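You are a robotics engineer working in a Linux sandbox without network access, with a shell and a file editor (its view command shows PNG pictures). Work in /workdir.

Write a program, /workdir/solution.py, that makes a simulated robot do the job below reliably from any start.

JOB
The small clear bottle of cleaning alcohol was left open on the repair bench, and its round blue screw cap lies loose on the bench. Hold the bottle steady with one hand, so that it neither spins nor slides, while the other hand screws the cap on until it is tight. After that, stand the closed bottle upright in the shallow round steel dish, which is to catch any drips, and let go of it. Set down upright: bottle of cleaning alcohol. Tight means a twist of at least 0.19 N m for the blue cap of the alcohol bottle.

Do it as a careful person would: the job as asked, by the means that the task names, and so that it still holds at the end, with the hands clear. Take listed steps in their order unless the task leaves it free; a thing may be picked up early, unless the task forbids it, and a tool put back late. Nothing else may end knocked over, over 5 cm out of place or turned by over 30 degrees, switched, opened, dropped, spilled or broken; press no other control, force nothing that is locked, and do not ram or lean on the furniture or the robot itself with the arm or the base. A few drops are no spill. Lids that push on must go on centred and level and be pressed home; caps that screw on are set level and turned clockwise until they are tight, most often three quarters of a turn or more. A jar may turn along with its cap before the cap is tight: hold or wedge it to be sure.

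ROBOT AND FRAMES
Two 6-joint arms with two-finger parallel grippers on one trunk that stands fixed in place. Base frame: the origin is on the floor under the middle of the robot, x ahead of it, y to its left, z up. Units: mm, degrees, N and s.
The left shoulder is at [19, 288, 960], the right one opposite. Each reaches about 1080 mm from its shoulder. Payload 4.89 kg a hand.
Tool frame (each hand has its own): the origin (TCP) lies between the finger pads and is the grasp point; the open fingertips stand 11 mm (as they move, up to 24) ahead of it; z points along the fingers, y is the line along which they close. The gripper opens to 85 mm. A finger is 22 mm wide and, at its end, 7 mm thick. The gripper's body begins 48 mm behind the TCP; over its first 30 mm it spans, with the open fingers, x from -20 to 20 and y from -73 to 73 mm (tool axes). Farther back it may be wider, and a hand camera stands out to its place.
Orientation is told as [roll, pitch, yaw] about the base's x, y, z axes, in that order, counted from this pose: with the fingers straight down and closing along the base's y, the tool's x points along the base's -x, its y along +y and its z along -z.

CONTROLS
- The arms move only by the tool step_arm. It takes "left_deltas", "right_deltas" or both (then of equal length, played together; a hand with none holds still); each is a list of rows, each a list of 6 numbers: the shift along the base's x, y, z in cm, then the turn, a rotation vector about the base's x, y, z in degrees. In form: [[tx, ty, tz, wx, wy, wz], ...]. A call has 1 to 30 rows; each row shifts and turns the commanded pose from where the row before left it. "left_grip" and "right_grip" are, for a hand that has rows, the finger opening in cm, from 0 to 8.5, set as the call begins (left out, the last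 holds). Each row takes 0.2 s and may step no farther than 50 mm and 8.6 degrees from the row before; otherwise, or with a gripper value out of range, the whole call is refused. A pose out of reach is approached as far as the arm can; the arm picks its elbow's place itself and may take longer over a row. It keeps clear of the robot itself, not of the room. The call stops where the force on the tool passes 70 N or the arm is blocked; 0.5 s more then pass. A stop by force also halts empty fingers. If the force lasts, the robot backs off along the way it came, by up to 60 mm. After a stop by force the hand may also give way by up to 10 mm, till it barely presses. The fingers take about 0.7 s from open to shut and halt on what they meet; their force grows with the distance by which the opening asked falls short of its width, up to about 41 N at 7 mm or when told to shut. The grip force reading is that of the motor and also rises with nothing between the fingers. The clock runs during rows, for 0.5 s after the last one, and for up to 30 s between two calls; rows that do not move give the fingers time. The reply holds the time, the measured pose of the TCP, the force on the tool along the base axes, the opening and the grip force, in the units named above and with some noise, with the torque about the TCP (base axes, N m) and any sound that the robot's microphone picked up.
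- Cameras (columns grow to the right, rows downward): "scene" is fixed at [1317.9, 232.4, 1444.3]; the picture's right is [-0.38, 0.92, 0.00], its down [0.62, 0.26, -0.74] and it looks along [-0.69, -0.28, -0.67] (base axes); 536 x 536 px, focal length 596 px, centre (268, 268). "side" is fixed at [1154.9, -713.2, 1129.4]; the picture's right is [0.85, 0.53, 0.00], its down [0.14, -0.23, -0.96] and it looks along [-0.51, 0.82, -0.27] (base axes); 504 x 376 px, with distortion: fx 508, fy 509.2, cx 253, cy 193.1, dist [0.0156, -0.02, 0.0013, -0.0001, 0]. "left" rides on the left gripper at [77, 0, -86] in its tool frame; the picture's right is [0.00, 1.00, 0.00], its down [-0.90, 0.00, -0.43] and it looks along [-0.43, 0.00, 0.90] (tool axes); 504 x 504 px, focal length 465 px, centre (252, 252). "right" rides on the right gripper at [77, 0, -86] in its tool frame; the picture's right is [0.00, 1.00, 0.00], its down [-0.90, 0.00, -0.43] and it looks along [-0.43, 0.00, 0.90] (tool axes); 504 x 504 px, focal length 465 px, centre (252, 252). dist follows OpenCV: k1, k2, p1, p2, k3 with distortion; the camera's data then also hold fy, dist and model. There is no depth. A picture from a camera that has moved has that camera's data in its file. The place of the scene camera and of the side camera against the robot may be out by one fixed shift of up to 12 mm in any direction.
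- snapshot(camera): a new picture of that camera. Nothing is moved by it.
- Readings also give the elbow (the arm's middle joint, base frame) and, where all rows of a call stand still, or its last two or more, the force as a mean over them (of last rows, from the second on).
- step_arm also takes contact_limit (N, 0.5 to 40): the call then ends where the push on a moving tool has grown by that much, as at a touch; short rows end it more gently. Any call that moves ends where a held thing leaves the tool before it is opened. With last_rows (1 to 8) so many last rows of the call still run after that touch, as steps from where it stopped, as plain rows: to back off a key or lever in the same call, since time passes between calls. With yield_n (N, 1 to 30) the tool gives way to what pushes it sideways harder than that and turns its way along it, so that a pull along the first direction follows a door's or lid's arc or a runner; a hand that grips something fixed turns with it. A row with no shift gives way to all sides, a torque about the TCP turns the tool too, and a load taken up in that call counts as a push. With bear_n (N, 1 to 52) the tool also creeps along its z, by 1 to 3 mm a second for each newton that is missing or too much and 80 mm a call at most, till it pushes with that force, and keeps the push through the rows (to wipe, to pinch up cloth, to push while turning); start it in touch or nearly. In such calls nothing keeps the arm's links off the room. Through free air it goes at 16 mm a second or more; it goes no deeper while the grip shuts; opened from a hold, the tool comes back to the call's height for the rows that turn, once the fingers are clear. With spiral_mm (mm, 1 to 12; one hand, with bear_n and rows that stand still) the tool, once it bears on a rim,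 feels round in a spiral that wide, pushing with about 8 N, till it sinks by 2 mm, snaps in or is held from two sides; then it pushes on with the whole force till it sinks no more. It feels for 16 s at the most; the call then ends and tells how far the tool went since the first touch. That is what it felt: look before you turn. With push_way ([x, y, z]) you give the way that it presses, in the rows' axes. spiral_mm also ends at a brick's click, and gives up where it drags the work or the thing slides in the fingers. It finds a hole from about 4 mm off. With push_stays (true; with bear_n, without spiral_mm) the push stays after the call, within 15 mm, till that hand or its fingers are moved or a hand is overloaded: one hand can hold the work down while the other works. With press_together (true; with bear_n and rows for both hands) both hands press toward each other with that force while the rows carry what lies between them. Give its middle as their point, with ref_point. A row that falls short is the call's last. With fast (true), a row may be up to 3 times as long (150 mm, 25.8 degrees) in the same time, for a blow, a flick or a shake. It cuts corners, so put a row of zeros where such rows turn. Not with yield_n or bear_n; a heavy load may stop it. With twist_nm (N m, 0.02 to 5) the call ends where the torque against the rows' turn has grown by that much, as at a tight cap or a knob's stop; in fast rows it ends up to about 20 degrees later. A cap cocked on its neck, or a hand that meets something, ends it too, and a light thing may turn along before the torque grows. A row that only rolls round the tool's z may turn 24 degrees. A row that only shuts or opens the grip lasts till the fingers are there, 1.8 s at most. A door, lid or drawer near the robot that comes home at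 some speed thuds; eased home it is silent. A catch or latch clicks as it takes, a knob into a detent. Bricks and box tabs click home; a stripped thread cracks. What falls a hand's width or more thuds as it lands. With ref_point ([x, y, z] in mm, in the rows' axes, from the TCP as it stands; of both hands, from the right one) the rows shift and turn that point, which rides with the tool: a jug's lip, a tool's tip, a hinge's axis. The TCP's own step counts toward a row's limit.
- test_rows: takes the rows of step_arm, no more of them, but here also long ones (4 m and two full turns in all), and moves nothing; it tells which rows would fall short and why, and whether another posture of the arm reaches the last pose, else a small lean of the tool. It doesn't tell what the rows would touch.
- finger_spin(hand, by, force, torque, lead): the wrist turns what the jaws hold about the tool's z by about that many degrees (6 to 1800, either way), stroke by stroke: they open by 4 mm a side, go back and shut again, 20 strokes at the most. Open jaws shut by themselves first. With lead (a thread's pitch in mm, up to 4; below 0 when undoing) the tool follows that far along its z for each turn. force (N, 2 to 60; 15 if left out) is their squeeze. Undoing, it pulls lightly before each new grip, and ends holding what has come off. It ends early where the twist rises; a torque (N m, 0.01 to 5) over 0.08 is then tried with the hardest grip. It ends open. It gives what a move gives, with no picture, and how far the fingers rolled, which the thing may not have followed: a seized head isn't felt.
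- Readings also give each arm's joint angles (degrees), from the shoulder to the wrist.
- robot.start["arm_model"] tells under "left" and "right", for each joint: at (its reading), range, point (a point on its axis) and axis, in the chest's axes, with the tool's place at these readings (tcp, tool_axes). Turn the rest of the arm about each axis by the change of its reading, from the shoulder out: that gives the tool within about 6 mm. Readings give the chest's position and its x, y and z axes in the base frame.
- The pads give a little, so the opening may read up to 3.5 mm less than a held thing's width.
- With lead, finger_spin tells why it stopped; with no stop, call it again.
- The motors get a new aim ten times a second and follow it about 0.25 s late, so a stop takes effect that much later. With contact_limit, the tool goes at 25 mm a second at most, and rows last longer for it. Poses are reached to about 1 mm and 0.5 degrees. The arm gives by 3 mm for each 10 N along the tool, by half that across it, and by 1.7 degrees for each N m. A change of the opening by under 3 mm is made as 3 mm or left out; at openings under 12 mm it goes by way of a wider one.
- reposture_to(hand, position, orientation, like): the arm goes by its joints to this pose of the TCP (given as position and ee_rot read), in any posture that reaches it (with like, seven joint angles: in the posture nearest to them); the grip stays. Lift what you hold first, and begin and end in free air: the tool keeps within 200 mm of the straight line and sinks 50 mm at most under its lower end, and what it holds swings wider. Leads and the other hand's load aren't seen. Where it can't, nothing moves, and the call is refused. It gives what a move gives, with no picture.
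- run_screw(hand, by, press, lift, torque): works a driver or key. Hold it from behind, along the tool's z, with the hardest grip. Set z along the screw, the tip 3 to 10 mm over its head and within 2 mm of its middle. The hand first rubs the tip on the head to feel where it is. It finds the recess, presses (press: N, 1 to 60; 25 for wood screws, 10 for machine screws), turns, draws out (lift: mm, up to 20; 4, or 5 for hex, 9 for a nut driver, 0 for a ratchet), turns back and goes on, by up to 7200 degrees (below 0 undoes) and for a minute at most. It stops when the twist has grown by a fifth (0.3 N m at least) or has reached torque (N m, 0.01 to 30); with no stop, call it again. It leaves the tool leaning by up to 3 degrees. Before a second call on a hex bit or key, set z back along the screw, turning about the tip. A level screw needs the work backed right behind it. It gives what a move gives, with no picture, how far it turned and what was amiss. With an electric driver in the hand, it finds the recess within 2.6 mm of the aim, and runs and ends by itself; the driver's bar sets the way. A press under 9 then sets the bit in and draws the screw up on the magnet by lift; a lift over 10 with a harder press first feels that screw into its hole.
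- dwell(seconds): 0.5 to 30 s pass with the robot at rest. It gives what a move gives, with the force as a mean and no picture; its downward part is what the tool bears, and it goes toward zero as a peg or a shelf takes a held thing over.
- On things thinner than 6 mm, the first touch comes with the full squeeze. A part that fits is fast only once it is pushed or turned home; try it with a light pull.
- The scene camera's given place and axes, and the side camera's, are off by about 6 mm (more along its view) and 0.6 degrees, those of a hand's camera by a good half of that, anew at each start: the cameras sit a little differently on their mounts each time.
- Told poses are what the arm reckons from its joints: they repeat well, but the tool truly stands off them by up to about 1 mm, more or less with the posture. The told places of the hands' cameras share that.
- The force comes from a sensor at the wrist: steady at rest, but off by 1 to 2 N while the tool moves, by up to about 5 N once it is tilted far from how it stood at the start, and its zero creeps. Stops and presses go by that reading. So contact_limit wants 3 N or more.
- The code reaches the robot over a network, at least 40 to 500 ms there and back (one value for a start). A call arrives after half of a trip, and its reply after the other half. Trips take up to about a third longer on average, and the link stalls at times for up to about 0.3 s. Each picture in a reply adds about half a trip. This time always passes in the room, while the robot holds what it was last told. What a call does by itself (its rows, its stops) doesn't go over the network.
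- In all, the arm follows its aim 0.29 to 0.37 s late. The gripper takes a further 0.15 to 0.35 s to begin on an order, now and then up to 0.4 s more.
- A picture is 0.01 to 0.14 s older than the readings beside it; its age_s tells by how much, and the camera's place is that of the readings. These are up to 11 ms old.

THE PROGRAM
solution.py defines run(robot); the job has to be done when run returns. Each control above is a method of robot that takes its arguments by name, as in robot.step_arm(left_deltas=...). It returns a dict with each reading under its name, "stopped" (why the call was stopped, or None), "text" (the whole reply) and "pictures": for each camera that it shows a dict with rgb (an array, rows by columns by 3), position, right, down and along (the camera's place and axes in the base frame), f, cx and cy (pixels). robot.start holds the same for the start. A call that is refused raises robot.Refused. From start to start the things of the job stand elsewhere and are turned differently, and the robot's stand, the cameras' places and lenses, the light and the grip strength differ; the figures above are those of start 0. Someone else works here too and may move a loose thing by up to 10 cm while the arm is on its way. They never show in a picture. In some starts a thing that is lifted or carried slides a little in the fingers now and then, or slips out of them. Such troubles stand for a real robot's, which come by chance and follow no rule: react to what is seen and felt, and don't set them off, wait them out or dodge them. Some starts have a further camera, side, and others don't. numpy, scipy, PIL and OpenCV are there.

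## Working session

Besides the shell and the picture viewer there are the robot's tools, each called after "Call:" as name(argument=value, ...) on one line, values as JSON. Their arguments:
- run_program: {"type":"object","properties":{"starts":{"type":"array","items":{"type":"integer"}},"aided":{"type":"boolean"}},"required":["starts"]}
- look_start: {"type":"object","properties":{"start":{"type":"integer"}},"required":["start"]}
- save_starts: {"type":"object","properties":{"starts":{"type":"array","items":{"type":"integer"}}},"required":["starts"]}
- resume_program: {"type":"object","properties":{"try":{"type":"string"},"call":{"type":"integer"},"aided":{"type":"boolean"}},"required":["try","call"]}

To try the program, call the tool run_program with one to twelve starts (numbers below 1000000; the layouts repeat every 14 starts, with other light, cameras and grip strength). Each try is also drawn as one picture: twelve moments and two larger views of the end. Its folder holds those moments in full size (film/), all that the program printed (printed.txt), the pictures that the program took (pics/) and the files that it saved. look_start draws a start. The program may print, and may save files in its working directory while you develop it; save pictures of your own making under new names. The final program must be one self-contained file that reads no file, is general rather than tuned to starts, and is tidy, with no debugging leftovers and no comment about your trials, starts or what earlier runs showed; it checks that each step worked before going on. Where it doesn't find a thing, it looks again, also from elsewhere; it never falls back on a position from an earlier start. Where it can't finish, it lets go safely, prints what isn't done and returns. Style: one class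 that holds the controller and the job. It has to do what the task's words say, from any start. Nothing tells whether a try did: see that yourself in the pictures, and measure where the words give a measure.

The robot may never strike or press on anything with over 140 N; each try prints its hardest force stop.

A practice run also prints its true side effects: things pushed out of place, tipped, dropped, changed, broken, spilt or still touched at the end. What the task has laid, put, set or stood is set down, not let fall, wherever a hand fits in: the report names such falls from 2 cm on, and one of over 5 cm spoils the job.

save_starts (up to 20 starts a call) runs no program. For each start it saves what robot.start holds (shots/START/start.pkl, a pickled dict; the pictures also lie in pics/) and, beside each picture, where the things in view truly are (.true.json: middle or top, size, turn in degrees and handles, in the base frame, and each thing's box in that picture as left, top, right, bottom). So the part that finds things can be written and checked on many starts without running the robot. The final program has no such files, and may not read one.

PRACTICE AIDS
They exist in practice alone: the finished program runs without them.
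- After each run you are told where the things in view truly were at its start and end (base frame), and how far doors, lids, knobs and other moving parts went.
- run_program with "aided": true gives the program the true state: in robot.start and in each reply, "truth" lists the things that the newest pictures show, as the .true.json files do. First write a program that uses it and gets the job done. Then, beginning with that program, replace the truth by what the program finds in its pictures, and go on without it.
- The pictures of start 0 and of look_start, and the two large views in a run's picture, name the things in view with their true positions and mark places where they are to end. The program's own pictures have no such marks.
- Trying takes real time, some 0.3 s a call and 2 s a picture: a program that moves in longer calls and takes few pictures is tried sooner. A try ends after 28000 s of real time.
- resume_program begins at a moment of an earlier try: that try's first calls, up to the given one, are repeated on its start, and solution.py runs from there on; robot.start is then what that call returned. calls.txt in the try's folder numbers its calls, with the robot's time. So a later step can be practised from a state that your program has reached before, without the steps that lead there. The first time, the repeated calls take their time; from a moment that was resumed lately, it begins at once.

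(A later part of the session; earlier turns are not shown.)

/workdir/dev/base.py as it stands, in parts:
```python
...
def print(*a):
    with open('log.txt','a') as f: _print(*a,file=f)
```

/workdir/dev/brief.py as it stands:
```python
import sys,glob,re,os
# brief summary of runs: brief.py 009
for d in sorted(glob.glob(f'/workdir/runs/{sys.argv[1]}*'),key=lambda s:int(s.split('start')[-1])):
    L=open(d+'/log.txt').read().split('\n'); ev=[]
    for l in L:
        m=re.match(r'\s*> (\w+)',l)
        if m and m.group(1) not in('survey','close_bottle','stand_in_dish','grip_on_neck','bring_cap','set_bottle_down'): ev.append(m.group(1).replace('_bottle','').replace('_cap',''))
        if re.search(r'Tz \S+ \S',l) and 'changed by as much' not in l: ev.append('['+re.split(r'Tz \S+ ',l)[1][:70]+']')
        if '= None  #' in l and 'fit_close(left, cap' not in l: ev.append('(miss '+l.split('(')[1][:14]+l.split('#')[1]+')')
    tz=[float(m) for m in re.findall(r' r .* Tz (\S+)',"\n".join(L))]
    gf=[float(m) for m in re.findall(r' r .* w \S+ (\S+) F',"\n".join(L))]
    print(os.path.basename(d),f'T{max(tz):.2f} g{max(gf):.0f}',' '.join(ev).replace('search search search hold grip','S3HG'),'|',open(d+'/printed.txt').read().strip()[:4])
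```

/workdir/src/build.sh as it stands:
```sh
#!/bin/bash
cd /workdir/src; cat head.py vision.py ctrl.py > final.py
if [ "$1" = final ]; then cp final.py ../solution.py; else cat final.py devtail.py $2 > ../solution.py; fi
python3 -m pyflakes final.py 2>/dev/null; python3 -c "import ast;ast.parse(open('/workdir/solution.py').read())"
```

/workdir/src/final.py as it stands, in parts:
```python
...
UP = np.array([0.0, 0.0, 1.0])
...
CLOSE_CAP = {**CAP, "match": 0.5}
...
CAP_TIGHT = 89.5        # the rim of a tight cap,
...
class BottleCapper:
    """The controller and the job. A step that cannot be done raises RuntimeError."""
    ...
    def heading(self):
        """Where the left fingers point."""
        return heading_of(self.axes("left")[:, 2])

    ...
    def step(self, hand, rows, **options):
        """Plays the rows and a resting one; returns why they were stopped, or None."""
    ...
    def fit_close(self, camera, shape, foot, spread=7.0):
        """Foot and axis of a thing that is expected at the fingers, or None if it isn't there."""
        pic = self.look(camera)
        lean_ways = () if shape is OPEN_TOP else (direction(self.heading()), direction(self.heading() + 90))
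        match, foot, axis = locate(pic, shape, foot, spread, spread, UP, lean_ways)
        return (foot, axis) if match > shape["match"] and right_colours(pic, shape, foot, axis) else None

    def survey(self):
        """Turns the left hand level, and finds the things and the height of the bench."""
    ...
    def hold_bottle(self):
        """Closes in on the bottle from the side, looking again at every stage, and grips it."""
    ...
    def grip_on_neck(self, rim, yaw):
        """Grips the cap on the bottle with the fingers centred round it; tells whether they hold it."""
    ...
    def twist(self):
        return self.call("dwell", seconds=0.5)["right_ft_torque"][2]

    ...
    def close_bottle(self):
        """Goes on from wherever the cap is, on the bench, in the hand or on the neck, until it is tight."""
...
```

Call:
run_program(starts=[21,22,31,33,38,25,32,34])

```text
start 21: the program ran to its end; ended at 130 s after 87 calls; force stops 0; side effects: none; picture: runs/027_start21/film.png
truly, at the start (base frame, mm): bottle of cleaning alcohol middle [740.0, 139.0, 810.0], turned 120.0 degrees; steel screw dish middle [979.0, 94.0, 772.0], turned 69.0 degrees; white cotton wipe middle [644.0, -143.0, 760.0], its own corners [[608.0, -104.0, 760.0], [609.0, -175.0, 760.0], [679.0, -182.0, 760.0], [678.0, -111.0, 760.0]], 100% lying open; brown power board middle [810.0, -61.0, 773.0], turned -82.0 degrees; blue cap of the alcohol bottle middle [670.0, 39.0, 766.0], turned -90.0 degrees; glass rinsing cup middle [980.0, -61.0, 785.0], turned -90.0 degrees
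truly, at the end (base frame, mm): bottle of cleaning alcohol middle [980.0, 96.0, 814.0], turned 124.0 degrees; steel screw dish middle [979.0, 94.0, 772.0], turned 69.0 degrees; blue cap of the alcohol bottle middle [980.0, 96.0, 860.0], turned 58.0 degrees; brown power board middle [810.0, -61.0, 773.0], turned -82.0 degrees; glass rinsing cup middle [980.0, -61.0, 785.0], turned -90.0 degrees; brown capacitor middle [1164.0, 50.0, 853.0], turned 0.0 degrees; small drawer marked FEET middle [1188.0, -90.0, 967.0], slid to 0.0 (shut 0.0, open 110.0); small drawer marked RESISTORS middle [1188.0, 22.0, 967.0], slid to 0.0 (shut 0.0, open 110.0); brown capacitor middle [1172.0, 22.0, 853.0], turned 0.0 degrees; small drawer marked LENSES middle [1188.0, -90.0, 911.0], slid to 0.0 (shut 0.0, open 110.0); small drawer marked CAPS 400V middle [1188.0, 22.0, 855.0], slid to 0.0 (shut 0.0, open 110.0); small drawer marked SCREWS middle [1188.0, 22.0, 799.0], slid to 0.0 (shut 0.0, open 110.0); white diffuser plate middle [935.0, 474.0, 761.0], turned 0.0 degrees; small drawer marked FUSES middle [1188.0, 22.0, 911.0], slid to 0.0 (shut 0.0, open 110.0); white cotton wipe middle [644.0, -143.0, 760.0], its own corners [[608.0, -104.0, 760.0], [609.0, -175.0, 760.0], [679.0, -182.0, 760.0], [678.0, -111.0, 760.0]], 100% lying open; small drawer marked SPACERS middle [1188.0, -90.0, 855.0], slid to 0.0 (shut 0.0, open 110.0)
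truly, parts that move: small drawer marked FEET slides from 0 (shut) to 110 (open) mm: 0 at the start, 0 to 0 on the way, 0 at the end; small drawer marked RESISTORS slides from 0 (shut) to 110 (open) mm: 0 at the start, 0 to 0 on the way, 0 at the end; small drawer marked FUSES slides from 0 (shut) to 110 (open) mm: 0 at the start, 0 to 0 on the way, 0 at the end; small drawer marked CAPS 400V slides from 0 (shut) to 110 (open) mm: 0 at the start, 0 to 0 on the way, 0 at the end; small drawer marked CLIPS slides from 0 (shut) to 110 (open) mm: 0 at the start, 0 to 0 on the way, 0 at the end; small drawer marked SCREWS slides from 0 (shut) to 110 (open) mm: 0 at the start, 0 to 0 on the way, 0 at the end; small drawer marked CAPS 35V slides from 0 (shut) to 110 (open) mm: 0 at the start, 0 to 0 on the way, 0 at the end; small drawer marked SPACERS slides from 0 (shut) to 110 (open) mm: 0 at the start, 0 to 0 on the way, 0 at the end
Done: the cap is tight and the bottle stands in the dish.

start 22: the program ran to its end; ended at 119 s after 78 calls; force stops 0; side effects: none; picture: runs/027_start22/film.png
truly, at the start (base frame, mm): bottle of cleaning alcohol middle [718.0, 94.0, 810.0], turned -72.0 degrees; steel screw dish middle [836.0, 53.0, 772.0], turned 79.0 degrees; white cotton wipe middle [644.0, -243.0, 760.0], its own corners [[608.0, -204.0, 760.0], [609.0, -275.0, 760.0], [679.0, -282.0, 760.0], [678.0, -211.0, 760.0]], 100% lying open; blue cap of the alcohol bottle middle [670.0, -75.0, 766.0], turned -90.0 degrees; brown power board middle [810.0, -175.0, 773.0], turned -82.0 degrees; white diffuser plate middle [935.0, 360.0, 761.0], turned 0.0 degrees
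truly, at the end (base frame, mm): bottle of cleaning alcohol middle [835.0, 53.0, 814.0], turned -71.0 degrees; steel screw dish middle [836.0, 53.0, 772.0], turned 79.0 degrees; blue cap of the alcohol bottle middle [835.0, 53.0, 860.0], turned 36.0 degrees; brown power board middle [810.0, -175.0, 773.0], turned -82.0 degrees; white cotton wipe middle [644.0, -243.0, 760.0], its own corners [[608.0, -204.0, 760.0], [609.0, -275.0, 760.0], [679.0, -282.0, 760.0], [678.0, -211.0, 760.0]], 100% lying open; white diffuser plate middle [935.0, 360.0, 761.0], turned 0.0 degrees; glass rinsing cup middle [980.0, -175.0, 785.0], turned -90.0 degrees
truly, parts that move: top drawer of the chest slides from 0 (shut) to 380 (open) mm: 0 at the start, 0 to 0 on the way, 0 at the end; small drawer marked CAPS 400V slides from 0 (shut) to 110 (open) mm: 0 at the start, 0 to 0 on the way, 0 at the end; small drawer marked SCREWS slides from 0 (shut) to 110 (open) mm: 0 at the start, 0 to 0 on the way, 0 at the end; small drawer marked SPACERS slides from 0 (shut) to 110 (open) mm: 0 at the start, 0 to 0 on the way, 0 at the end; small drawer marked CLIPS slides from 0 (shut) to 110 (open) mm: 0 at the start, 0 to 0 on the way, 0 at the end
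Done: the cap is tight and the bottle stands in the dish.

start 31: the program ran to its end; ended at 127 s after 87 calls; force stops 0; side effects: none; picture: runs/027_start31/film.png
truly, at the start (base frame, mm): bottle of cleaning alcohol middle [737.0, 147.0, 810.0], turned -65.0 degrees; steel screw dish middle [940.0, 76.0, 772.0], turned -22.0 degrees; white cotton wipe middle [644.0, -193.0, 760.0], its own corners [[608.0, -154.0, 760.0], [609.0, -225.0, 760.0], [680.0, -232.0, 760.0], [678.0, -161.0, 760.0]], 100% lying open; blue cap of the alcohol bottle middle [670.0, -42.0, 766.0], turned -90.0 degrees; white diffuser plate middle [935.0, 393.0, 761.0], turned 0.0 degrees; brown power board middle [810.0, -142.0, 773.0], turned -82.0 degrees
truly, at the end (base frame, mm): bottle of cleaning alcohol middle [939.0, 75.0, 814.0], turned -65.0 degrees; steel screw dish middle [940.0, 76.0, 772.0], turned -22.0 degrees; blue cap of the alcohol bottle middle [939.0, 75.0, 860.0], turned 5.0 degrees; brown power board middle [810.0, -142.0, 773.0], turned -82.0 degrees; white diffuser plate middle [935.0, 393.0, 761.0], turned 0.0 degrees; glass rinsing cup middle [980.0, -142.0, 785.0], turned -90.0 degrees; white cotton wipe middle [644.0, -193.0, 760.0], its own corners [[608.0, -154.0, 760.0], [609.0, -225.0, 760.0], [680.0, -232.0, 760.0], [678.0, -161.0, 760.0]], 100% lying open; small drawer marked RESISTORS middle [1188.0, -28.0, 967.0], slid to 0.0 (shut 0.0, open 110.0); small drawer marked FUSES middle [1188.0, -28.0, 911.0], slid to 0.0 (shut 0.0, open 110.0); small drawer marked CAPS 400V middle [1188.0, -28.0, 855.0], slid to 0.0 (shut 0.0, open 110.0); small drawer marked SCREWS middle [1188.0, -28.0, 799.0], slid to 0.0 (shut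 0.0, open 110.0); small drawer marked SPACERS middle [1188.0, -140.0, 855.0], slid to 0.0 (shut 0.0, open 110.0); small parts cabinet middle [1195.0, -140.0, 884.0], turned -90.0 degrees; small drawer marked CLIPS middle [1188.0, -140.0, 799.0], slid to 0.0 (shut 0.0, open 110.0)
truly, parts that move: top drawer of the chest slides from 0 (shut) to 380 (open) mm: 0 at the start, 0 to 0 on the way, 0 at the end; small drawer marked RESISTORS slides from 0 (shut) to 110 (open) mm: 0 at the start, 0 to 0 on the way, 0 at the end; small drawer marked FUSES slides from 0 (shut) to 110 (open) mm: 0 at the start, 0 to 0 on the way, 0 at the end; small drawer marked SCREWS slides from 0 (shut) to 110 (open) mm: 0 at the start, 0 to 0 on the way, 0 at the end; small drawer marked CLIPS slides from 0 (shut) to 110 (open) mm: 0 at the start, 0 to 0 on the way, 0 at the end; small drawer marked CAPS 400V slides from 0 (shut) to 110 (open) mm: 0 at the start, 0 to 0 on the way, 0 at the end; small drawer marked SPACERS slides from 0 (shut) to 110 (open) mm: 0 at the start, 0 to 0 on the way, 0 at the end; small drawer marked DUDS slides from 0 (shut) to 110 (open) mm: 0 at the start, 0 to 0 on the way, 0 at the end
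Done: the cap is tight and the bottle stands in the dish.

start 33: the program ran to its end; ended at 121 s after 84 calls; force stops 0; side effects: none; picture: runs/027_start33/film.png
truly, at the start (base frame, mm): bottle of cleaning alcohol middle [688.0, 134.0, 810.0], turned -85.0 degrees; steel screw dish middle [875.0, 107.0, 772.0], turned 17.0 degrees; white cotton wipe middle [644.0, -143.0, 760.0], its own corners [[608.0, -104.0, 760.0], [609.0, -175.0, 760.0], [679.0, -182.0, 760.0], [678.0, -111.0, 760.0]], 100% lying open; blue cap of the alcohol bottle middle [670.0, 2.0, 766.0], turned -90.0 degrees; brown power board middle [810.0, -98.0, 773.0], turned -82.0 degrees; white diffuser plate middle [935.0, 437.0, 761.0], turned 0.0 degrees
truly, at the end (base frame, mm): bottle of cleaning alcohol middle [877.0, 106.0, 814.0], turned -77.0 degrees; steel screw dish middle [875.0, 107.0, 772.0], turned 17.0 degrees; blue cap of the alcohol bottle middle [877.0, 106.0, 860.0], turned 8.0 degrees; brown power board middle [810.0, -98.0, 773.0], turned -82.0 degrees; white cotton wipe middle [644.0, -143.0, 760.0], its own corners [[608.0, -104.0, 760.0], [609.0, -175.0, 760.0], [679.0, -182.0, 760.0], [678.0, -111.0, 760.0]], 100% lying open; glass rinsing cup middle [980.0, -98.0, 785.0], turned -90.0 degrees; white diffuser plate middle [935.0, 437.0, 761.0], turned 0.0 degrees; small drawer marked FEET middle [1188.0, -90.0, 967.0], slid to 0.0 (shut 0.0, open 110.0); small drawer marked RESISTORS middle [1188.0, 22.0, 967.0], slid to 0.0 (shut 0.0, open 110.0); small drawer marked LENSES middle [1188.0, -90.0, 911.0], slid to 0.0 (shut 0.0, open 110.0); small drawer marked FUSES middle [1188.0, 22.0, 911.0], slid to 0.0 (shut 0.0, open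 110.0)
truly, parts that move: small drawer marked FEET slides from 0 (shut) to 110 (open) mm: 0 at the start, 0 to 0 on the way, 0 at the end; small drawer marked RESISTORS slides from 0 (shut) to 110 (open) mm: 0 at the start, 0 to 0 on the way, 0 at the end; small drawer marked LENSES slides from 0 (shut) to 110 (open) mm: 0 at the start, 0 to 0 on the way, 0 at the end; small drawer marked FUSES slides from 0 (shut) to 110 (open) mm: 0 at the start, 0 to 0 on the way, 0 at the end; small drawer marked CAPS 400V slides from 0 (shut) to 110 (open) mm: 0 at the start, 0 to 0 on the way, 0 at the end; small drawer marked SCREWS slides from 0 (shut) to 110 (open) mm: 0 at the start, 0 to 0 on the way, 0 at the end; small drawer marked SPACERS slides from 0 (shut) to 110 (open) mm: 0 at the start, 0 to 0 on the way, 0 at the end; small drawer marked CLIPS slides from 0 (shut) to 110 (open) mm: 0 at the start, 0 to 0 on the way, 0 at the end
Done: the cap is tight and the bottle stands in the dish.

start 38: the program ran to its end; ended at 203 s after 118 calls; force stops 0; side effects: none; picture: runs/027_start38/film.png
truly, at the start (base frame, mm): bottle of cleaning alcohol middle [785.0, 50.0, 810.0], turned -160.0 degrees; steel screw dish middle [918.0, -51.0, 772.0], turned 32.0 degrees; white cotton wipe middle [644.0, -243.0, 760.0], its own corners [[608.0, -204.0, 760.0], [609.0, -275.0, 760.0], [679.0, -282.0, 760.0], [678.0, -211.0, 760.0]], 100% lying open; brown power board middle [852.0, -230.0, 773.0], turned -82.0 degrees; blue cap of the alcohol bottle middle [712.0, -130.0, 766.0], turned -90.0 degrees
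truly, at the end (base frame, mm): bottle of cleaning alcohol middle [922.0, -49.0, 814.0], turned -157.0 degrees; steel screw dish middle [918.0, -51.0, 772.0], turned 32.0 degrees; blue cap of the alcohol bottle middle [922.0, -49.0, 860.0], turned 29.0 degrees; brown power board middle [852.0, -230.0, 773.0], turned -82.0 degrees; white cotton wipe middle [644.0, -243.0, 760.0], its own corners [[608.0, -204.0, 760.0], [609.0, -275.0, 760.0], [679.0, -282.0, 760.0], [678.0, -211.0, 760.0]], 100% lying open; glass rinsing cup middle [1022.0, -230.0, 785.0], turned -90.0 degrees; white diffuser plate middle [977.0, 305.0, 761.0], turned 0.0 degrees; brown capacitor middle [1164.0, -50.0, 853.0], turned 0.0 degrees; brown capacitor middle [1172.0, -78.0, 853.0], turned 0.0 degrees; small drawer marked CAPS 400V middle [1188.0, -78.0, 855.0], slid to 0.0 (shut 0.0, open 110.0); small drawer marked SCREWS middle [1188.0, -78.0, 799.0], slid to 0.0 (shut 0.0, open 110.0); small drawer marked FUSES middle [1188.0, -78.0, 911.0], slid to 0.0 (shut 0.0, open 110.0); small drawer marked LENSES middle [1188.0, -190.0, 911.0], slid to 0.0 (shut 0.0, open 110.0); small drawer marked RESISTORS middle [1188.0, -78.0, 967.0], slid to 0.0 (shut 0.0, open 110.0); small drawer marked SPACERS middle [1188.0, -190.0, 855.0], slid to 0.0 (shut 0.0, open 110.0); small drawer marked DUDS middle [1188.0, -302.0, 855.0], slid to 0.0 (shut 0.0, open 110.0)
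truly, parts that move: top drawer of the chest slides from 0 (shut) to 380 (open) mm: 0 at the start, 0 to 0 on the way, 0 at the end; small drawer marked SCREWS slides from 0 (shut) to 110 (open) mm: 0 at the start, 0 to 0 on the way, 0 at the end; small drawer marked CAPS 400V slides from 0 (shut) to 110 (open) mm: 0 at the start, 0 to 0 on the way, 0 at the end; small drawer marked CLIPS slides from 0 (shut) to 110 (open) mm: 0 at the start, 0 to 0 on the way, 0 at the end; small drawer marked FUSES slides from 0 (shut) to 110 (open) mm: 0 at the start, 0 to 0 on the way, 0 at the end; small drawer marked SPACERS slides from 0 (shut) to 110 (open) mm: 0 at the start, 0 to 0 on the way, 0 at the end; small drawer marked DUDS slides from 0 (shut) to 110 (open) mm: 0 at the start, 0 to 0 on the way, 0 at the end; small drawer marked LENSES slides from 0 (shut) to 110 (open) mm: 0 at the start, 0 to 0 on the way, 0 at the end
Done: the cap is tight and the bottle stands in the dish.

start 25: the program ran to its end; ended at 155 s after 120 calls; force stops 0; side effects: none; picture: runs/027_start25/film.png
truly, at the start (base frame, mm): bottle of cleaning alcohol middle [835.0, 65.0, 810.0], turned 71.0 degrees; steel screw dish middle [965.0, 25.0, 772.0], turned 88.0 degrees; white cotton wipe middle [694.0, -193.0, 760.0], its own corners [[658.0, -154.0, 760.0], [659.0, -225.0, 760.0], [729.0, -232.0, 760.0], [728.0, -161.0, 760.0]], 100% lying open; blue cap of the alcohol bottle middle [761.0, -80.0, 766.0], turned -90.0 degrees; brown power board middle [901.0, -180.0, 773.0], turned -82.0 degrees; white diffuser plate middle [1026.0, 355.0, 761.0], turned 0.0 degrees
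truly, at the end (base frame, mm): bottle of cleaning alcohol middle [963.0, 24.0, 814.0], turned 80.0 degrees; steel screw dish middle [965.0, 25.0, 772.0], turned 88.0 degrees; blue cap of the alcohol bottle middle [963.0, 24.0, 860.0], turned 9.0 degrees; brown power board middle [901.0, -180.0, 773.0], turned -82.0 degrees; white cotton wipe middle [694.0, -193.0, 760.0], its own corners [[658.0, -154.0, 760.0], [659.0, -225.0, 760.0], [729.0, -232.0, 760.0], [728.0, -161.0, 760.0]], 100% lying open; glass rinsing cup middle [1071.0, -180.0, 785.0], turned -90.0 degrees; white diffuser plate middle [1026.0, 355.0, 761.0], turned 0.0 degrees; brown capacitor middle [1214.0, 0.0, 853.0], turned 0.0 degrees; small drawer marked CAPS 400V middle [1238.0, -28.0, 855.0], slid to 0.0 (shut 0.0, open 110.0); small drawer marked LENSES middle [1238.0, -140.0, 911.0], slid to 0.0 (shut 0.0, open 110.0); small drawer marked SCREWS middle [1238.0, -28.0, 799.0], slid to 0.0 (shut 0.0, open 110.0); small drawer marked SALVAGE middle [1238.0, -252.0, 967.0], slid to 0.0 (shut 0.0, open 110.0); small drawer marked FUSES middle [1238.0, -28.0, 911.0], slid to 0.0 (shut 0.0, open 110.0); small drawer marked SPACERS middle [1238.0, -140.0, 855.0], slid to 0.0 (shut 0.0, open 110.0); small parts cabinet middle [1245.0, -140.0, 884.0], turned -90.0 degrees; small drawer marked DUDS middle [1238.0, -252.0, 855.0], slid to 0.0 (shut 0.0, open 110.0)
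truly, parts that move: small drawer marked SCREWS slides from 0 (shut) to 110 (open) mm: 0 at the start, 0 to 0 on the way, 0 at the end; small drawer marked CAPS 400V slides from 0 (shut) to 110 (open) mm: 0 at the start, 0 to 0 on the way, 0 at the end; small drawer marked SALVAGE slides from 0 (shut) to 110 (open) mm: 0 at the start, 0 to 0 on the way, 0 at the end; small drawer marked FUSES slides from 0 (shut) to 110 (open) mm: 0 at the start, 0 to 0 on the way, 0 at the end; small drawer marked SPACERS slides from 0 (shut) to 110 (open) mm: 0 at the start, 0 to 0 on the way, 0 at the end; small drawer marked DUDS slides from 0 (shut) to 110 (open) mm: 0 at the start, 0 to 0 on the way, 0 at the end; small drawer marked LENSES slides from 0 (shut) to 110 (open) mm: 0 at the start, 0 to 0 on the way, 0 at the end; small drawer marked CELLS slides from 0 (shut) to 110 (open) mm: 0 at the start, 0 to 0 on the way, 0 at the end
Done: the cap is tight and the bottle stands in the dish.

start 32: the program ran to its end; ended at 139 s after 85 calls; force stops 0; side effects: none; picture: runs/027_start32/film.png
truly, at the start (base frame, mm): bottle of cleaning alcohol middle [676.0, 75.0, 810.0], turned 59.0 degrees; steel screw dish middle [974.0, 104.0, 772.0], turned 68.0 degrees; white cotton wipe middle [594.0, -143.0, 760.0], its own corners [[558.0, -104.0, 760.0], [559.0, -175.0, 760.0], [629.0, -182.0, 760.0], [628.0, -111.0, 760.0]], 100% lying open; brown power board middle [728.0, -130.0, 773.0], turned -82.0 degrees; blue cap of the alcohol bottle middle [588.0, -30.0, 766.0], turned -90.0 degrees; glass rinsing cup middle [898.0, -130.0, 785.0], turned -90.0 degrees; white diffuser plate middle [853.0, 405.0, 761.0], turned 0.0 degrees
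truly, at the end (base frame, mm): bottle of cleaning alcohol middle [973.0, 101.0, 814.0], turned 60.0 degrees; steel screw dish middle [974.0, 104.0, 772.0], turned 68.0 degrees; blue cap of the alcohol bottle middle [973.0, 101.0, 860.0], turned 37.0 degrees; glass rinsing cup middle [898.0, -130.0, 785.0], turned -90.0 degrees; white diffuser plate middle [853.0, 405.0, 761.0], turned 0.0 degrees; small drawer marked FEET middle [1138.0, -90.0, 967.0], slid to 0.0 (shut 0.0, open 110.0); small drawer marked RESISTORS middle [1138.0, 22.0, 967.0], slid to 0.0 (shut 0.0, open 110.0); brown capacitor middle [1122.0, 22.0, 853.0], turned 0.0 degrees; intact glass fuse middle [1128.0, 22.0, 903.0], turned 0.0 degrees; small drawer marked LENSES middle [1138.0, -90.0, 911.0], slid to 0.0 (shut 0.0, open 110.0); small drawer marked CAPS 400V middle [1138.0, 22.0, 855.0], slid to 0.0 (shut 0.0, open 110.0); brown power board middle [728.0, -130.0, 773.0], turned -82.0 degrees; small drawer marked SCREWS middle [1138.0, 22.0, 799.0], slid to 0.0 (shut 0.0, open 110.0); small drawer marked FUSES middle [1138.0, 22.0, 911.0], slid to 0.0 (shut 0.0, open 110.0); small drawer marked SPACERS middle [1138.0, -90.0, 855.0], slid to 0.0 (shut 0.0, open 110.0); small parts cabinet middle [1145.0, -90.0, 884.0], turned -90.0 degrees
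truly, parts that move: small drawer marked FEET slides from 0 (shut) to 110 (open) mm: 0 at the start, 0 to 0 on the way, 0 at the end; small drawer marked RESISTORS slides from 0 (shut) to 110 (open) mm: 0 at the start, 0 to 0 on the way, 0 at the end; small drawer marked LENSES slides from 0 (shut) to 110 (open) mm: 0 at the start, 0 to 0 on the way, 0 at the end; small drawer marked FUSES slides from 0 (shut) to 110 (open) mm: 0 at the start, 0 to 0 on the way, 0 at the end; small drawer marked SPACERS slides from 0 (shut) to 110 (open) mm: 0 at the start, 0 to 0 on the way, 0 at the end; small drawer marked CAPS 400V slides from 0 (shut) to 110 (open) mm: 0 at the start, 0 to 0 on the way, 0 at the end; small drawer marked CLIPS slides from 0 (shut) to 110 (open) mm: 0 at the start, 0 to 0 on the way, 0 at the end; small drawer marked SCREWS slides from 0 (shut) to 110 (open) mm: 0 at the start, 0 to 0 on the way, 0 at the end
Done: the cap is tight and the bottle stands in the dish.

start 34: the program ran to its end; ended at 120 s after 82 calls; force stops 0; side effects: none; picture: runs/027_start34/film.png
truly, at the start (base frame, mm): bottle of cleaning alcohol middle [716.0, 16.0, 810.0], turned -157.0 degrees; steel screw dish middle [930.0, 19.0, 772.0], turned 72.0 degrees; white cotton wipe middle [644.0, -193.0, 760.0], its own corners [[608.0, -154.0, 760.0], [609.0, -225.0, 760.0], [679.0, -232.0, 760.0], [678.0, -161.0, 760.0]], 100% lying open; brown power board middle [778.0, -180.0, 773.0], turned -82.0 degrees; blue cap of the alcohol bottle middle [638.0, -80.0, 766.0], turned -90.0 degrees
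truly, at the end (base frame, mm): bottle of cleaning alcohol middle [928.0, 21.0, 814.0], turned -151.0 degrees; steel screw dish middle [930.0, 19.0, 772.0], turned 72.0 degrees; blue cap of the alcohol bottle middle [928.0, 21.0, 860.0], turned 50.0 degrees; brown power board middle [778.0, -180.0, 773.0], turned -82.0 degrees; glass rinsing cup middle [948.0, -180.0, 785.0], turned -90.0 degrees; white diffuser plate middle [903.0, 355.0, 761.0], turned 0.0 degrees; white cotton wipe middle [644.0, -193.0, 760.0], its own corners [[608.0, -154.0, 760.0], [609.0, -225.0, 760.0], [679.0, -232.0, 760.0], [678.0, -161.0, 760.0]], 100% lying open; brown capacitor middle [1164.0, 0.0, 853.0], turned 0.0 degrees; small drawer marked FEET middle [1188.0, -140.0, 967.0], slid to 0.0 (shut 0.0, open 110.0); brown capacitor middle [1172.0, -28.0, 853.0], turned 0.0 degrees; small drawer marked LENSES middle [1188.0, -140.0, 911.0], slid to 0.0 (shut 0.0, open 110.0); small drawer marked RESISTORS middle [1188.0, -28.0, 967.0], slid to 0.0 (shut 0.0, open 110.0); small drawer marked CAPS 400V middle [1188.0, -28.0, 855.0], slid to 0.0 (shut 0.0, open 110.0); small drawer marked SCREWS middle [1188.0, -28.0, 799.0], slid to 0.0 (shut 0.0, open 110.0); small drawer marked FUSES middle [1188.0, -28.0, 911.0], slid to 0.0 (shut 0.0, open 110.0); small drawer marked SPACERS middle [1188.0, -140.0, 855.0], slid to 0.0 (shut 0.0, open 110.0)
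truly, parts that move: small drawer marked FEET slides from 0 (shut) to 110 (open) mm: 0 at the start, 0 to 0 on the way, 0 at the end; small drawer marked LENSES slides from 0 (shut) to 110 (open) mm: 0 at the start, 0 to 0 on the way, 0 at the end; small drawer marked RESISTORS slides from 0 (shut) to 110 (open) mm: 0 at the start, 0 to 0 on the way, 0 at the end; small drawer marked FUSES slides from 0 (shut) to 110 (open) mm: 0 at the start, 0 to 0 on the way, 0 at the end; small drawer marked SPACERS slides from 0 (shut) to 110 (open) mm: 0 at the start, 0 to 0 on the way, 0 at the end; small drawer marked CAPS 400V slides from 0 (shut) to 110 (open) mm: 0 at the start, 0 to 0 on the way, 0 at the end; small drawer marked CLIPS slides from 0 (shut) to 110 (open) mm: 0 at the start, 0 to 0 on the way, 0 at the end; small drawer marked SCREWS slides from 0 (shut) to 110 (open) mm: 0 at the start, 0 to 0 on the way, 0 at the end
Done: the cap is tight and the bottle stands in the dish.
```

```bash
cd /workdir/dev; python3 brief.py 027; sed -n '/> bring_cap/,/< approach_cap/p' ../runs/027_start38/log.txt | cut -c1-170 | head -40
```

```text
027_start21 T0.33 g20 search (miss right, cap, No2 ) S3HG pick search approach grip set screw search carry search | Done
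027_start22 T0.32 g45 search S3HG pick search approach grip set screw search carry search | Done
027_start25 T0.30 g20 search S3HG pick search shift regrip grip pick search approach grip set screw search carry [stopped in row 6 (left hand): the held thing left the tool; the comman] search hold grip search carry search | Done
027_start31 T0.35 g27 search S3HG pick search approach grip set screw search carry search | Done
027_start32 T0.33 g36 search S3HG pick search approach grip set screw search carry search | Done
027_start33 T0.32 g21 search S3HG pick search approach grip set screw search carry search | Done
027_start34 T0.31 g32 search (miss right, cap, No2 ) S3HG pick search approach grip set screw search carry search | Done
027_start38 T0.31 g28 search (miss right, cap, No2 ) S3HG pick search approach grip [stopped in row 6 (right hand): the held thing left the tool; the comma] pick search approach grip set screw search carry search hold grip search carry search | Done
  > bring_cap t=49.2
     32 t=51.3 r [710.6, -129.9, 905.4] [0.1, 0.4, 149.8] w 0.0 20.4 F [-0.4, -0.1, -0.4] Tz 0.0 stopped in row 6 (right hand): the held thing left the tool; the commande
  < bring_cap() = False
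  . fit_close(left, cap, [784.   48.9 853.5]) = None  #33  0.50
  . fit_close(left, top, [784.   48.9 759.3]) = ([784.1  48.7 759.2], [0. 0. 1.])  #34  0.69
  > pick_cap t=51.3
   > search t=51.3
    . sight(right, cap, [ 710.2 -129.6  759.9]) = ([ 709.  -129.4  759.5], [0. 0. 1.])  #35  0.91 0.91
   < search(cap, [ 710.2 -129.6  759.9]) = ([ 709.  -129.4  759.5], [0. 0. 1.])
   . plan() = ([784.   48.9 759.3], -26.7)  #35 
     36 t=56.3 r [710.7, -129.9, 905.4] [0.1, 0.4, 149.8] w 45.1 0.0 F [-0.5, -0.1, -0.4] Tz -0.01 
   > approach_cap t=56.3
      37 t=58.0 r [710.3, -129.8, 974.2] [0.1, 0.4, 149.8] w 45.1 0.1 F [-0.5, 0.0, -0.3] Tz 0.01 
      38 t=59.4 r [709.8, -129.3, 974.0] [0.0, -0.1, 149.8] w 45.1 0.1 F [-0.6, -0.1, -0.4] Tz -0.01 
      39 t=61.2 r [708.6, -129.7, 879.6] [0.1, -0.1, 149.8] w 45.1 0.2 F [-0.6, 0.1, 0.0] Tz 0.0 
    . sight(right, cap, [ 709.  -129.4  759.5]) = ([ 709.  -129.5  759.5], [0. 0. 1.])  #40  0.91 0.91
      41 t=63.7 r [709.3, -129.0, 809.4] [0.0, 0.0, 150.3] w 45.1 0.1 F [-0.6, -0.1, -0.1] Tz 0.0 
    . sight(right, cap, [ 709.  -129.5  759.5]) = ([ 708.6 -129.7  760.2], [0. 0. 1.])  #42  0.91 0.91
   < approach_cap(150) = True
  > bring_cap t=72.8
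     47 t=75.1 r [707.8, -129.8, 905.8] [-0.1, 0.1, 149.8] w 30.4 27.1 F [-0.3, -0.3, -0.5] Tz 0.0 
     48 t=76.5 r [707.8, -129.8, 905.7] [-0.2, 0.1, 153.5] w 30.4 27.7 F [-0.3, -0.4, -0.6] Tz 0.0 
     49 t=79.4 r [783.4, 48.4, 905.8] [0.1, 0.1, 153.0] w 28.8 22.8 F [-0.7, -0.5, -0.4] Tz 0.02 
  < bring_cap() = True
  > set_cap t=79.4
     50 t=81.4 r [784.2, 48.6, 889.7] [0.1, 0.1, 153.0] w 28.8 23.6 F [-0.7, -0.3, -0.3] Tz 0.0 
   . fit_close(left, cap, [784.2  48.6 865.2], 10.0) = ([784.8  47.4 864.1], [ 0. -0.  1.])  #51  0.72
     52 t=84.2 r [783.8, 50.1, 891.7] [0.0, 0.1, 153.0] w 28.8 23.2 F [-0.5, -0.2, -0.1] Tz -0.01 
   . fit_close(left, cap, [784.   48.9 865.8], 10.0) = ([784.4  48.6 866.1], [ 0. -0.  1.])  #53  0.70
     54 t=87.8 r [783.5, 50.0, 877.3] [0.1, 0.2, 153.0] w 28.8 23.6 F [-1.1, 0.4, 0.6] Tz -0.01 stopped in row 7 (right hand): the force on the tool changed by as much as
     55 t=89.6 r [783.5, 50.0, 877.3] [0.1, 0.2, 153.0] w 44.8 0.1 F [-0.4, 0.1, 0.0] Tz -0.01 
  < set_cap() = None
  . fit_close(left, cap, [784.   48.9 853.5]) = ([784.2  48.7 851.5], [ 0. -0.  1.])  #56  0.82
  > screw t=89.6
     57 t=92.2 r [783.5, 50.0, 877.3] [0.1, 0.2, 153.0] w 44.8 0.0 F [-0.7, 0.3, 0.2] Tz 0.0 
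   > grip_on_neck t=92.2
      58 t=93.9 r [783.4, 49.9, 877.3] [0.1, 0.1, -175.5] w 44.8 0.1 F [-0.5, -0.2, -0.1] Tz 0.01 
      59 t=95.3 r [784.3, 49.4, 876.1] [0.1, 0.1, -176.1] w 44.8 0.0 F [-0.5, 0.3, 0.2] Tz 0.01 
    . fit_close(right, cap, [784.2  48.7 851.5], 5.0) = ([783.3  48.7 852.6], [ 0. -0.  1.])  #60  0.86
      61 t=97.8 r [783.6, 48.5, 876.5] [0.1, 0.1, -176.1] w 44.8 0.1 F [-0.7, 0.2, 0.2] Tz 0.01 
```

```bash
cd /workdir/runs; head -c 700 024_start31415/calls.txt; echo; grep -il "crack\|strip" 0{17,23,24,27}*/*.txt | head; grep -oh -i "thud\|click\|crack" 0{17,23,24,27}*/*.txt | sort | uniq -c; cd ../src; ./build.sh final; python3 -m pycodestyle --max-line-length=120 final.py 2>&1 | head; wc final.py; grep -n -i "start\|trial\|run \|debug\|truth" final.py
```

```text
1 3.7 s reposture_to
2 3.8 s snapshot
3 6.0 s step_arm
4 6.0 s snapshot
5 6.2 s snapshot
6 7.0 s snapshot
7 9.5 s step_arm
8 9.6 s snapshot
9 11.6 s step_arm
10 11.6 s snapshot
11 13.4 s step_arm
12 13.4 s snapshot
13 15.8 s step_arm
14 15.9 s snapshot
15 18.7 s step_arm
16 18.8 s snapshot
17 19.2 s snapshot
18 20.0 s snapshot
19 20.5 s snapshot
20 22.4 s step_arm
21 24.4 s step_arm
22 26.3 s step_arm
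23 27.8 s step_arm
24 27.9 s snapshot
25 29.4 s step_arm
26 29.5 s snapshot
27 30.9 s step_arm
28 33.3 s step_arm
29 34.4 s step_arm
30 36.6 s step_arm
31 38.5 s step_arm
32 39.8 s step_arm
33 41.7 s step_arm
34 43.3 s step_arm
35 43.4 s snapshot
36 46.1 s step_arm
37 47.6 s step_arm
38 47.7 s 
python3.13: No module named pycodestyle
  966  6181 49452 final.py
410:        self.state = dict(robot.start)
411:        self.fixed_cameras = [name for name in ("scene", "side") if name in robot.start["pictures"]]
412:        self.arm_base = {hand: (robot.start["chest position"] + np.array(model["point"][0])) * LEVEL
413:                         for hand, model in robot.start["arm_model"].items()}
680:        start, turn = self.position("left"), heading - self.heading()
681:        shift = (grip_point(place, heading) - start) * LEVEL
682:        held = self.move("left", start + 4 * UP, stride=4.0)
686:            held = held and self.move("left", start + 4 * UP + share * shift, axes, stride=7.0)
830:            start = self.yaw()
832:                if start - self.yaw() < 120:  # it binds too early, so the thread is crossed: back it off
833:                    self.step("right", [[0, 0, 0, 0, 0, 8]] * int((start - self.yaw()) / 8 + 2), bear_n=3)
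```

```bash
cd /workdir/src; cat > inj10.py <<'E'


# ---- dev: sounds, and how tight the cap is after the job ----
def run(robot):
    j = BottleCapper(robot)
    call = j.call
    known = set(robot.start) | {'stopped', 'text'}
    def heard(control, **k):
        r = call(control, **k)
        extra = {a: b for a, b in r.items() if a not in known and 'mean' not in a}
        lines = [l for l in r['text'].split('\n') if any(w in l.lower() for w in ('sound', 'heard', 'crack', 'thud', 'click'))]
        if lines: print(j._n, lines)
        return r
    j.call = heard
    j.survey(); j.hold_bottle(); j.close_bottle()
    rim = j.fit_close('left', CLOSE_CAP, j.bottle + CAP_TIGHT * UP)[0]
    rest = j.twist(); j.grip_on_neck(rim, j.heading() + 40)
    for sense, n in ((-1, 6), (1, 22)):
        out = []
        for _ in range(n):
            j.step('right', [[0, 0, 0, 0, 0, 1.5 * sense]] + [[0] * 6] * 2)
            out.append(round(j.state['right_ft_torque'][2] - rest, 2))
        print('clockwise' if sense < 0 else 'undo', 'grip', j.state['right_gripper_force'], out)
E
./build.sh dev inj10.py
```

```text
(no output)
```

Call:
run_program(starts=[22,55], aided=true)

```text
start 22: the program ran to its end; ended at 141 s after 95 calls; force stops 0; side effects: alcohol bottle is still touched; alcohol bottle/cap is still touched; picture: runs/028_start22/film.png
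truly, at the start (base frame, mm): bottle of cleaning alcohol middle [718.0, 94.0, 810.0], turned -72.0 degrees; steel screw dish middle [836.0, 53.0, 772.0], turned 79.0 degrees; white cotton wipe middle [644.0, -243.0, 760.0], its own corners [[608.0, -204.0, 760.0], [609.0, -275.0, 760.0], [679.0, -282.0, 760.0], [678.0, -211.0, 760.0]], 100% lying open; blue cap of the alcohol bottle middle [670.0, -75.0, 766.0], turned -90.0 degrees; brown power board middle [810.0, -175.0, 773.0], turned -82.0 degrees; white diffuser plate middle [935.0, 360.0, 761.0], turned 0.0 degrees
truly, at the end (base frame, mm): bottle of cleaning alcohol middle [718.0, 94.0, 810.0], turned -72.0 degrees; steel screw dish middle [836.0, 53.0, 772.0], turned 79.0 degrees; blue cap of the alcohol bottle middle [718.0, 94.0, 856.0], turned 35.0 degrees; brown power board middle [810.0, -175.0, 773.0], turned -82.0 degrees; white diffuser plate middle [935.0, 360.0, 761.0], turned 0.0 degrees; white cotton wipe middle [644.0, -243.0, 760.0], its own corners [[608.0, -204.0, 760.0], [609.0, -275.0, 760.0], [679.0, -282.0, 760.0], [678.0, -211.0, 760.0]], 100% lying open; glass rinsing cup middle [980.0, -175.0, 785.0], turned -90.0 degrees
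truly, parts that move: top drawer of the chest slides from 0 (shut) to 380 (open) mm: 0 at the start, 0 to 0 on the way, 0 at the end
clockwise grip 45.5 [0.31, 0.33, 0.35, 0.34, 0.34, 0.35]
undo grip 44.6 [0.15, -0.13, -0.37, -0.34, -0.32, -0.36, -0.35, -0.32, -0.3, -0.27, -0.23, -0.23, -0.21, -0.17, -0.16, -0.14, -0.11, -0.08, -0.06, -0.03, -0.04, -0.03]

start 55: the program ran to its end; ended at 137 s after 94 calls; force stops 0; side effects: alcohol bottle is still touched; alcohol bottle/cap is still touched; picture: runs/028_start55/film.png
truly, at the start (base frame, mm): bottle of cleaning alcohol middle [675.0, 24.0, 810.0], turned 25.0 degrees; steel screw dish middle [869.0, 48.0, 772.0], turned 68.0 degrees; white cotton wipe middle [644.0, -193.0, 760.0], its own corners [[608.0, -154.0, 760.0], [609.0, -225.0, 760.0], [679.0, -232.0, 760.0], [678.0, -161.0, 760.0]], 100% lying open; blue cap of the alcohol bottle middle [646.0, -80.0, 766.0], turned -90.0 degrees; brown power board middle [786.0, -180.0, 773.0], turned -82.0 degrees; white diffuser plate middle [911.0, 355.0, 761.0], turned 0.0 degrees
truly, at the end (base frame, mm): bottle of cleaning alcohol middle [675.0, 23.0, 810.0], turned 24.0 degrees; steel screw dish middle [869.0, 48.0, 772.0], turned 68.0 degrees; blue cap of the alcohol bottle middle [675.0, 23.0, 856.0], turned 58.0 degrees; white cotton wipe middle [644.0, -193.0, 760.0], its own corners [[608.0, -154.0, 760.0], [609.0, -225.0, 760.0], [679.0, -232.0, 760.0], [678.0, -161.0, 760.0]], 100% lying open; brown power board middle [786.0, -180.0, 773.0], turned -82.0 degrees; glass rinsing cup middle [956.0, -180.0, 785.0], turned -90.0 degrees; white diffuser plate middle [911.0, 355.0, 761.0], turned 0.0 degrees
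clockwise grip 19.5 [0.29, 0.36, 0.34, 0.36, 0.38, 0.39]
undo grip 19.9 [0.11, -0.23, -0.35, -0.34, -0.36, -0.36, -0.34, -0.31, -0.29, -0.26, -0.24, -0.22, -0.19, -0.19, -0.17, -0.13, -0.11, -0.08, -0.08, -0.04, -0.04, -0.02]
```

```bash
cd /workdir/runs; python3 - <<'E'
import glob,re,numpy as np
T=[];S=[];LE=[]
for d in glob.glob('01[78]_*')+glob.glob('02[0-47]_*'):
    try: L=open(d+'/log.txt').read().split('\n')
    except: continue
    for i,l in enumerate(L):
        m=re.match(r'\s*\. fit_close\(left, cap, \[([^\]]+)\]\) = \(\[([^\]]+)\], \[([^\]]+)\]',l)
        if not m: continue
        e=float(m.group(1).split()[2])-94.2; z=float(m.group(2).split()[2]); ax=np.array(m.group(3).split(),float)
        nxt=L[i+1]
        (T if 'close_bottle' in nxt else S).append(round(z-e,1)); LE.append(np.degrees(np.hypot(*ax[:2])))
        if 'close_bottle' not in nxt and 'screw' not in nxt: print(d,l)
for n,a in (('tight',T),('seated',S)): print(n,len(a),np.mean(a).round(2),np.std(a).round(2),sorted(a)[:3],sorted(a)[-3:])
print(np.sort(LE)[-5:])
E
```

```text
tight 77 89.26 0.19 [88.7, 88.9, 89.0] [89.6, 89.6, 89.6]
seated 77 92.23 0.16 [91.8, 91.9, 92.0] [92.6, 92.6, 92.7]
[0. 0. 0. 0. 0.]
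```

```bash
cd /workdir/src; ./build.sh final; cd ..; cmp solution.py src/final.py && echo same; awk 'length>120' solution.py; python3 -m pyflakes solution.py; grep -n "open(\|pickle\|_log\|truth" solution.py; python3 - <<'E'
s=open('/workdir/solution.py').read()
import re
print([s[:m.start()].count('\n')+1 for m in re.finditer(r'\n{4,}',s)], s.count('\nclass '), repr(s[-60:]))
E
sed -n 56,74p solution.py; md5sum solution.py
```

```text
same
[] 1 'lf.let_go()\n\n\ndef run(robot):\n    BottleCapper(robot).run()\n'
CAP_WIDTH = 29.0        # openings that the grippers read on the cap
BOTTLE_WIDTH = 47.0     # and on the bottle
DISH_FLOOR = 4.0
CARRY_HEIGHT = 35.0     # the carried bottle's foot over the bench
BESIDE_DISH = 82.0      # the bottle's middle from the dish's, with room between them
CLEAR_HEIGHT = 215.0    # the right TCP over the bench, where its fingers clear the left hand
LOOKOUT_Z = 1040.0
WRIST = 237.0           # behind the TCP
WRIST_REACH = 800.0     # of the left wrist from its arm's base, with the hand level
DOWN_REACH = 884.0      # of the right TCP from its arm's base, with the fingers down
TWIST_AIM = 0.30        # well over the 0.19 that counts as tight
TWIST_ENOUGH = 0.23     # where the fingers slip on the cap before that


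def unit(v):
    return v / np.maximum(np.linalg.norm(v, axis=-1, keepdims=True), 1e-9)


def project(pic, points):
b4f07303e75d7992e4266e4372010e84  solution.py
python3.13: No module named pyflakes
```

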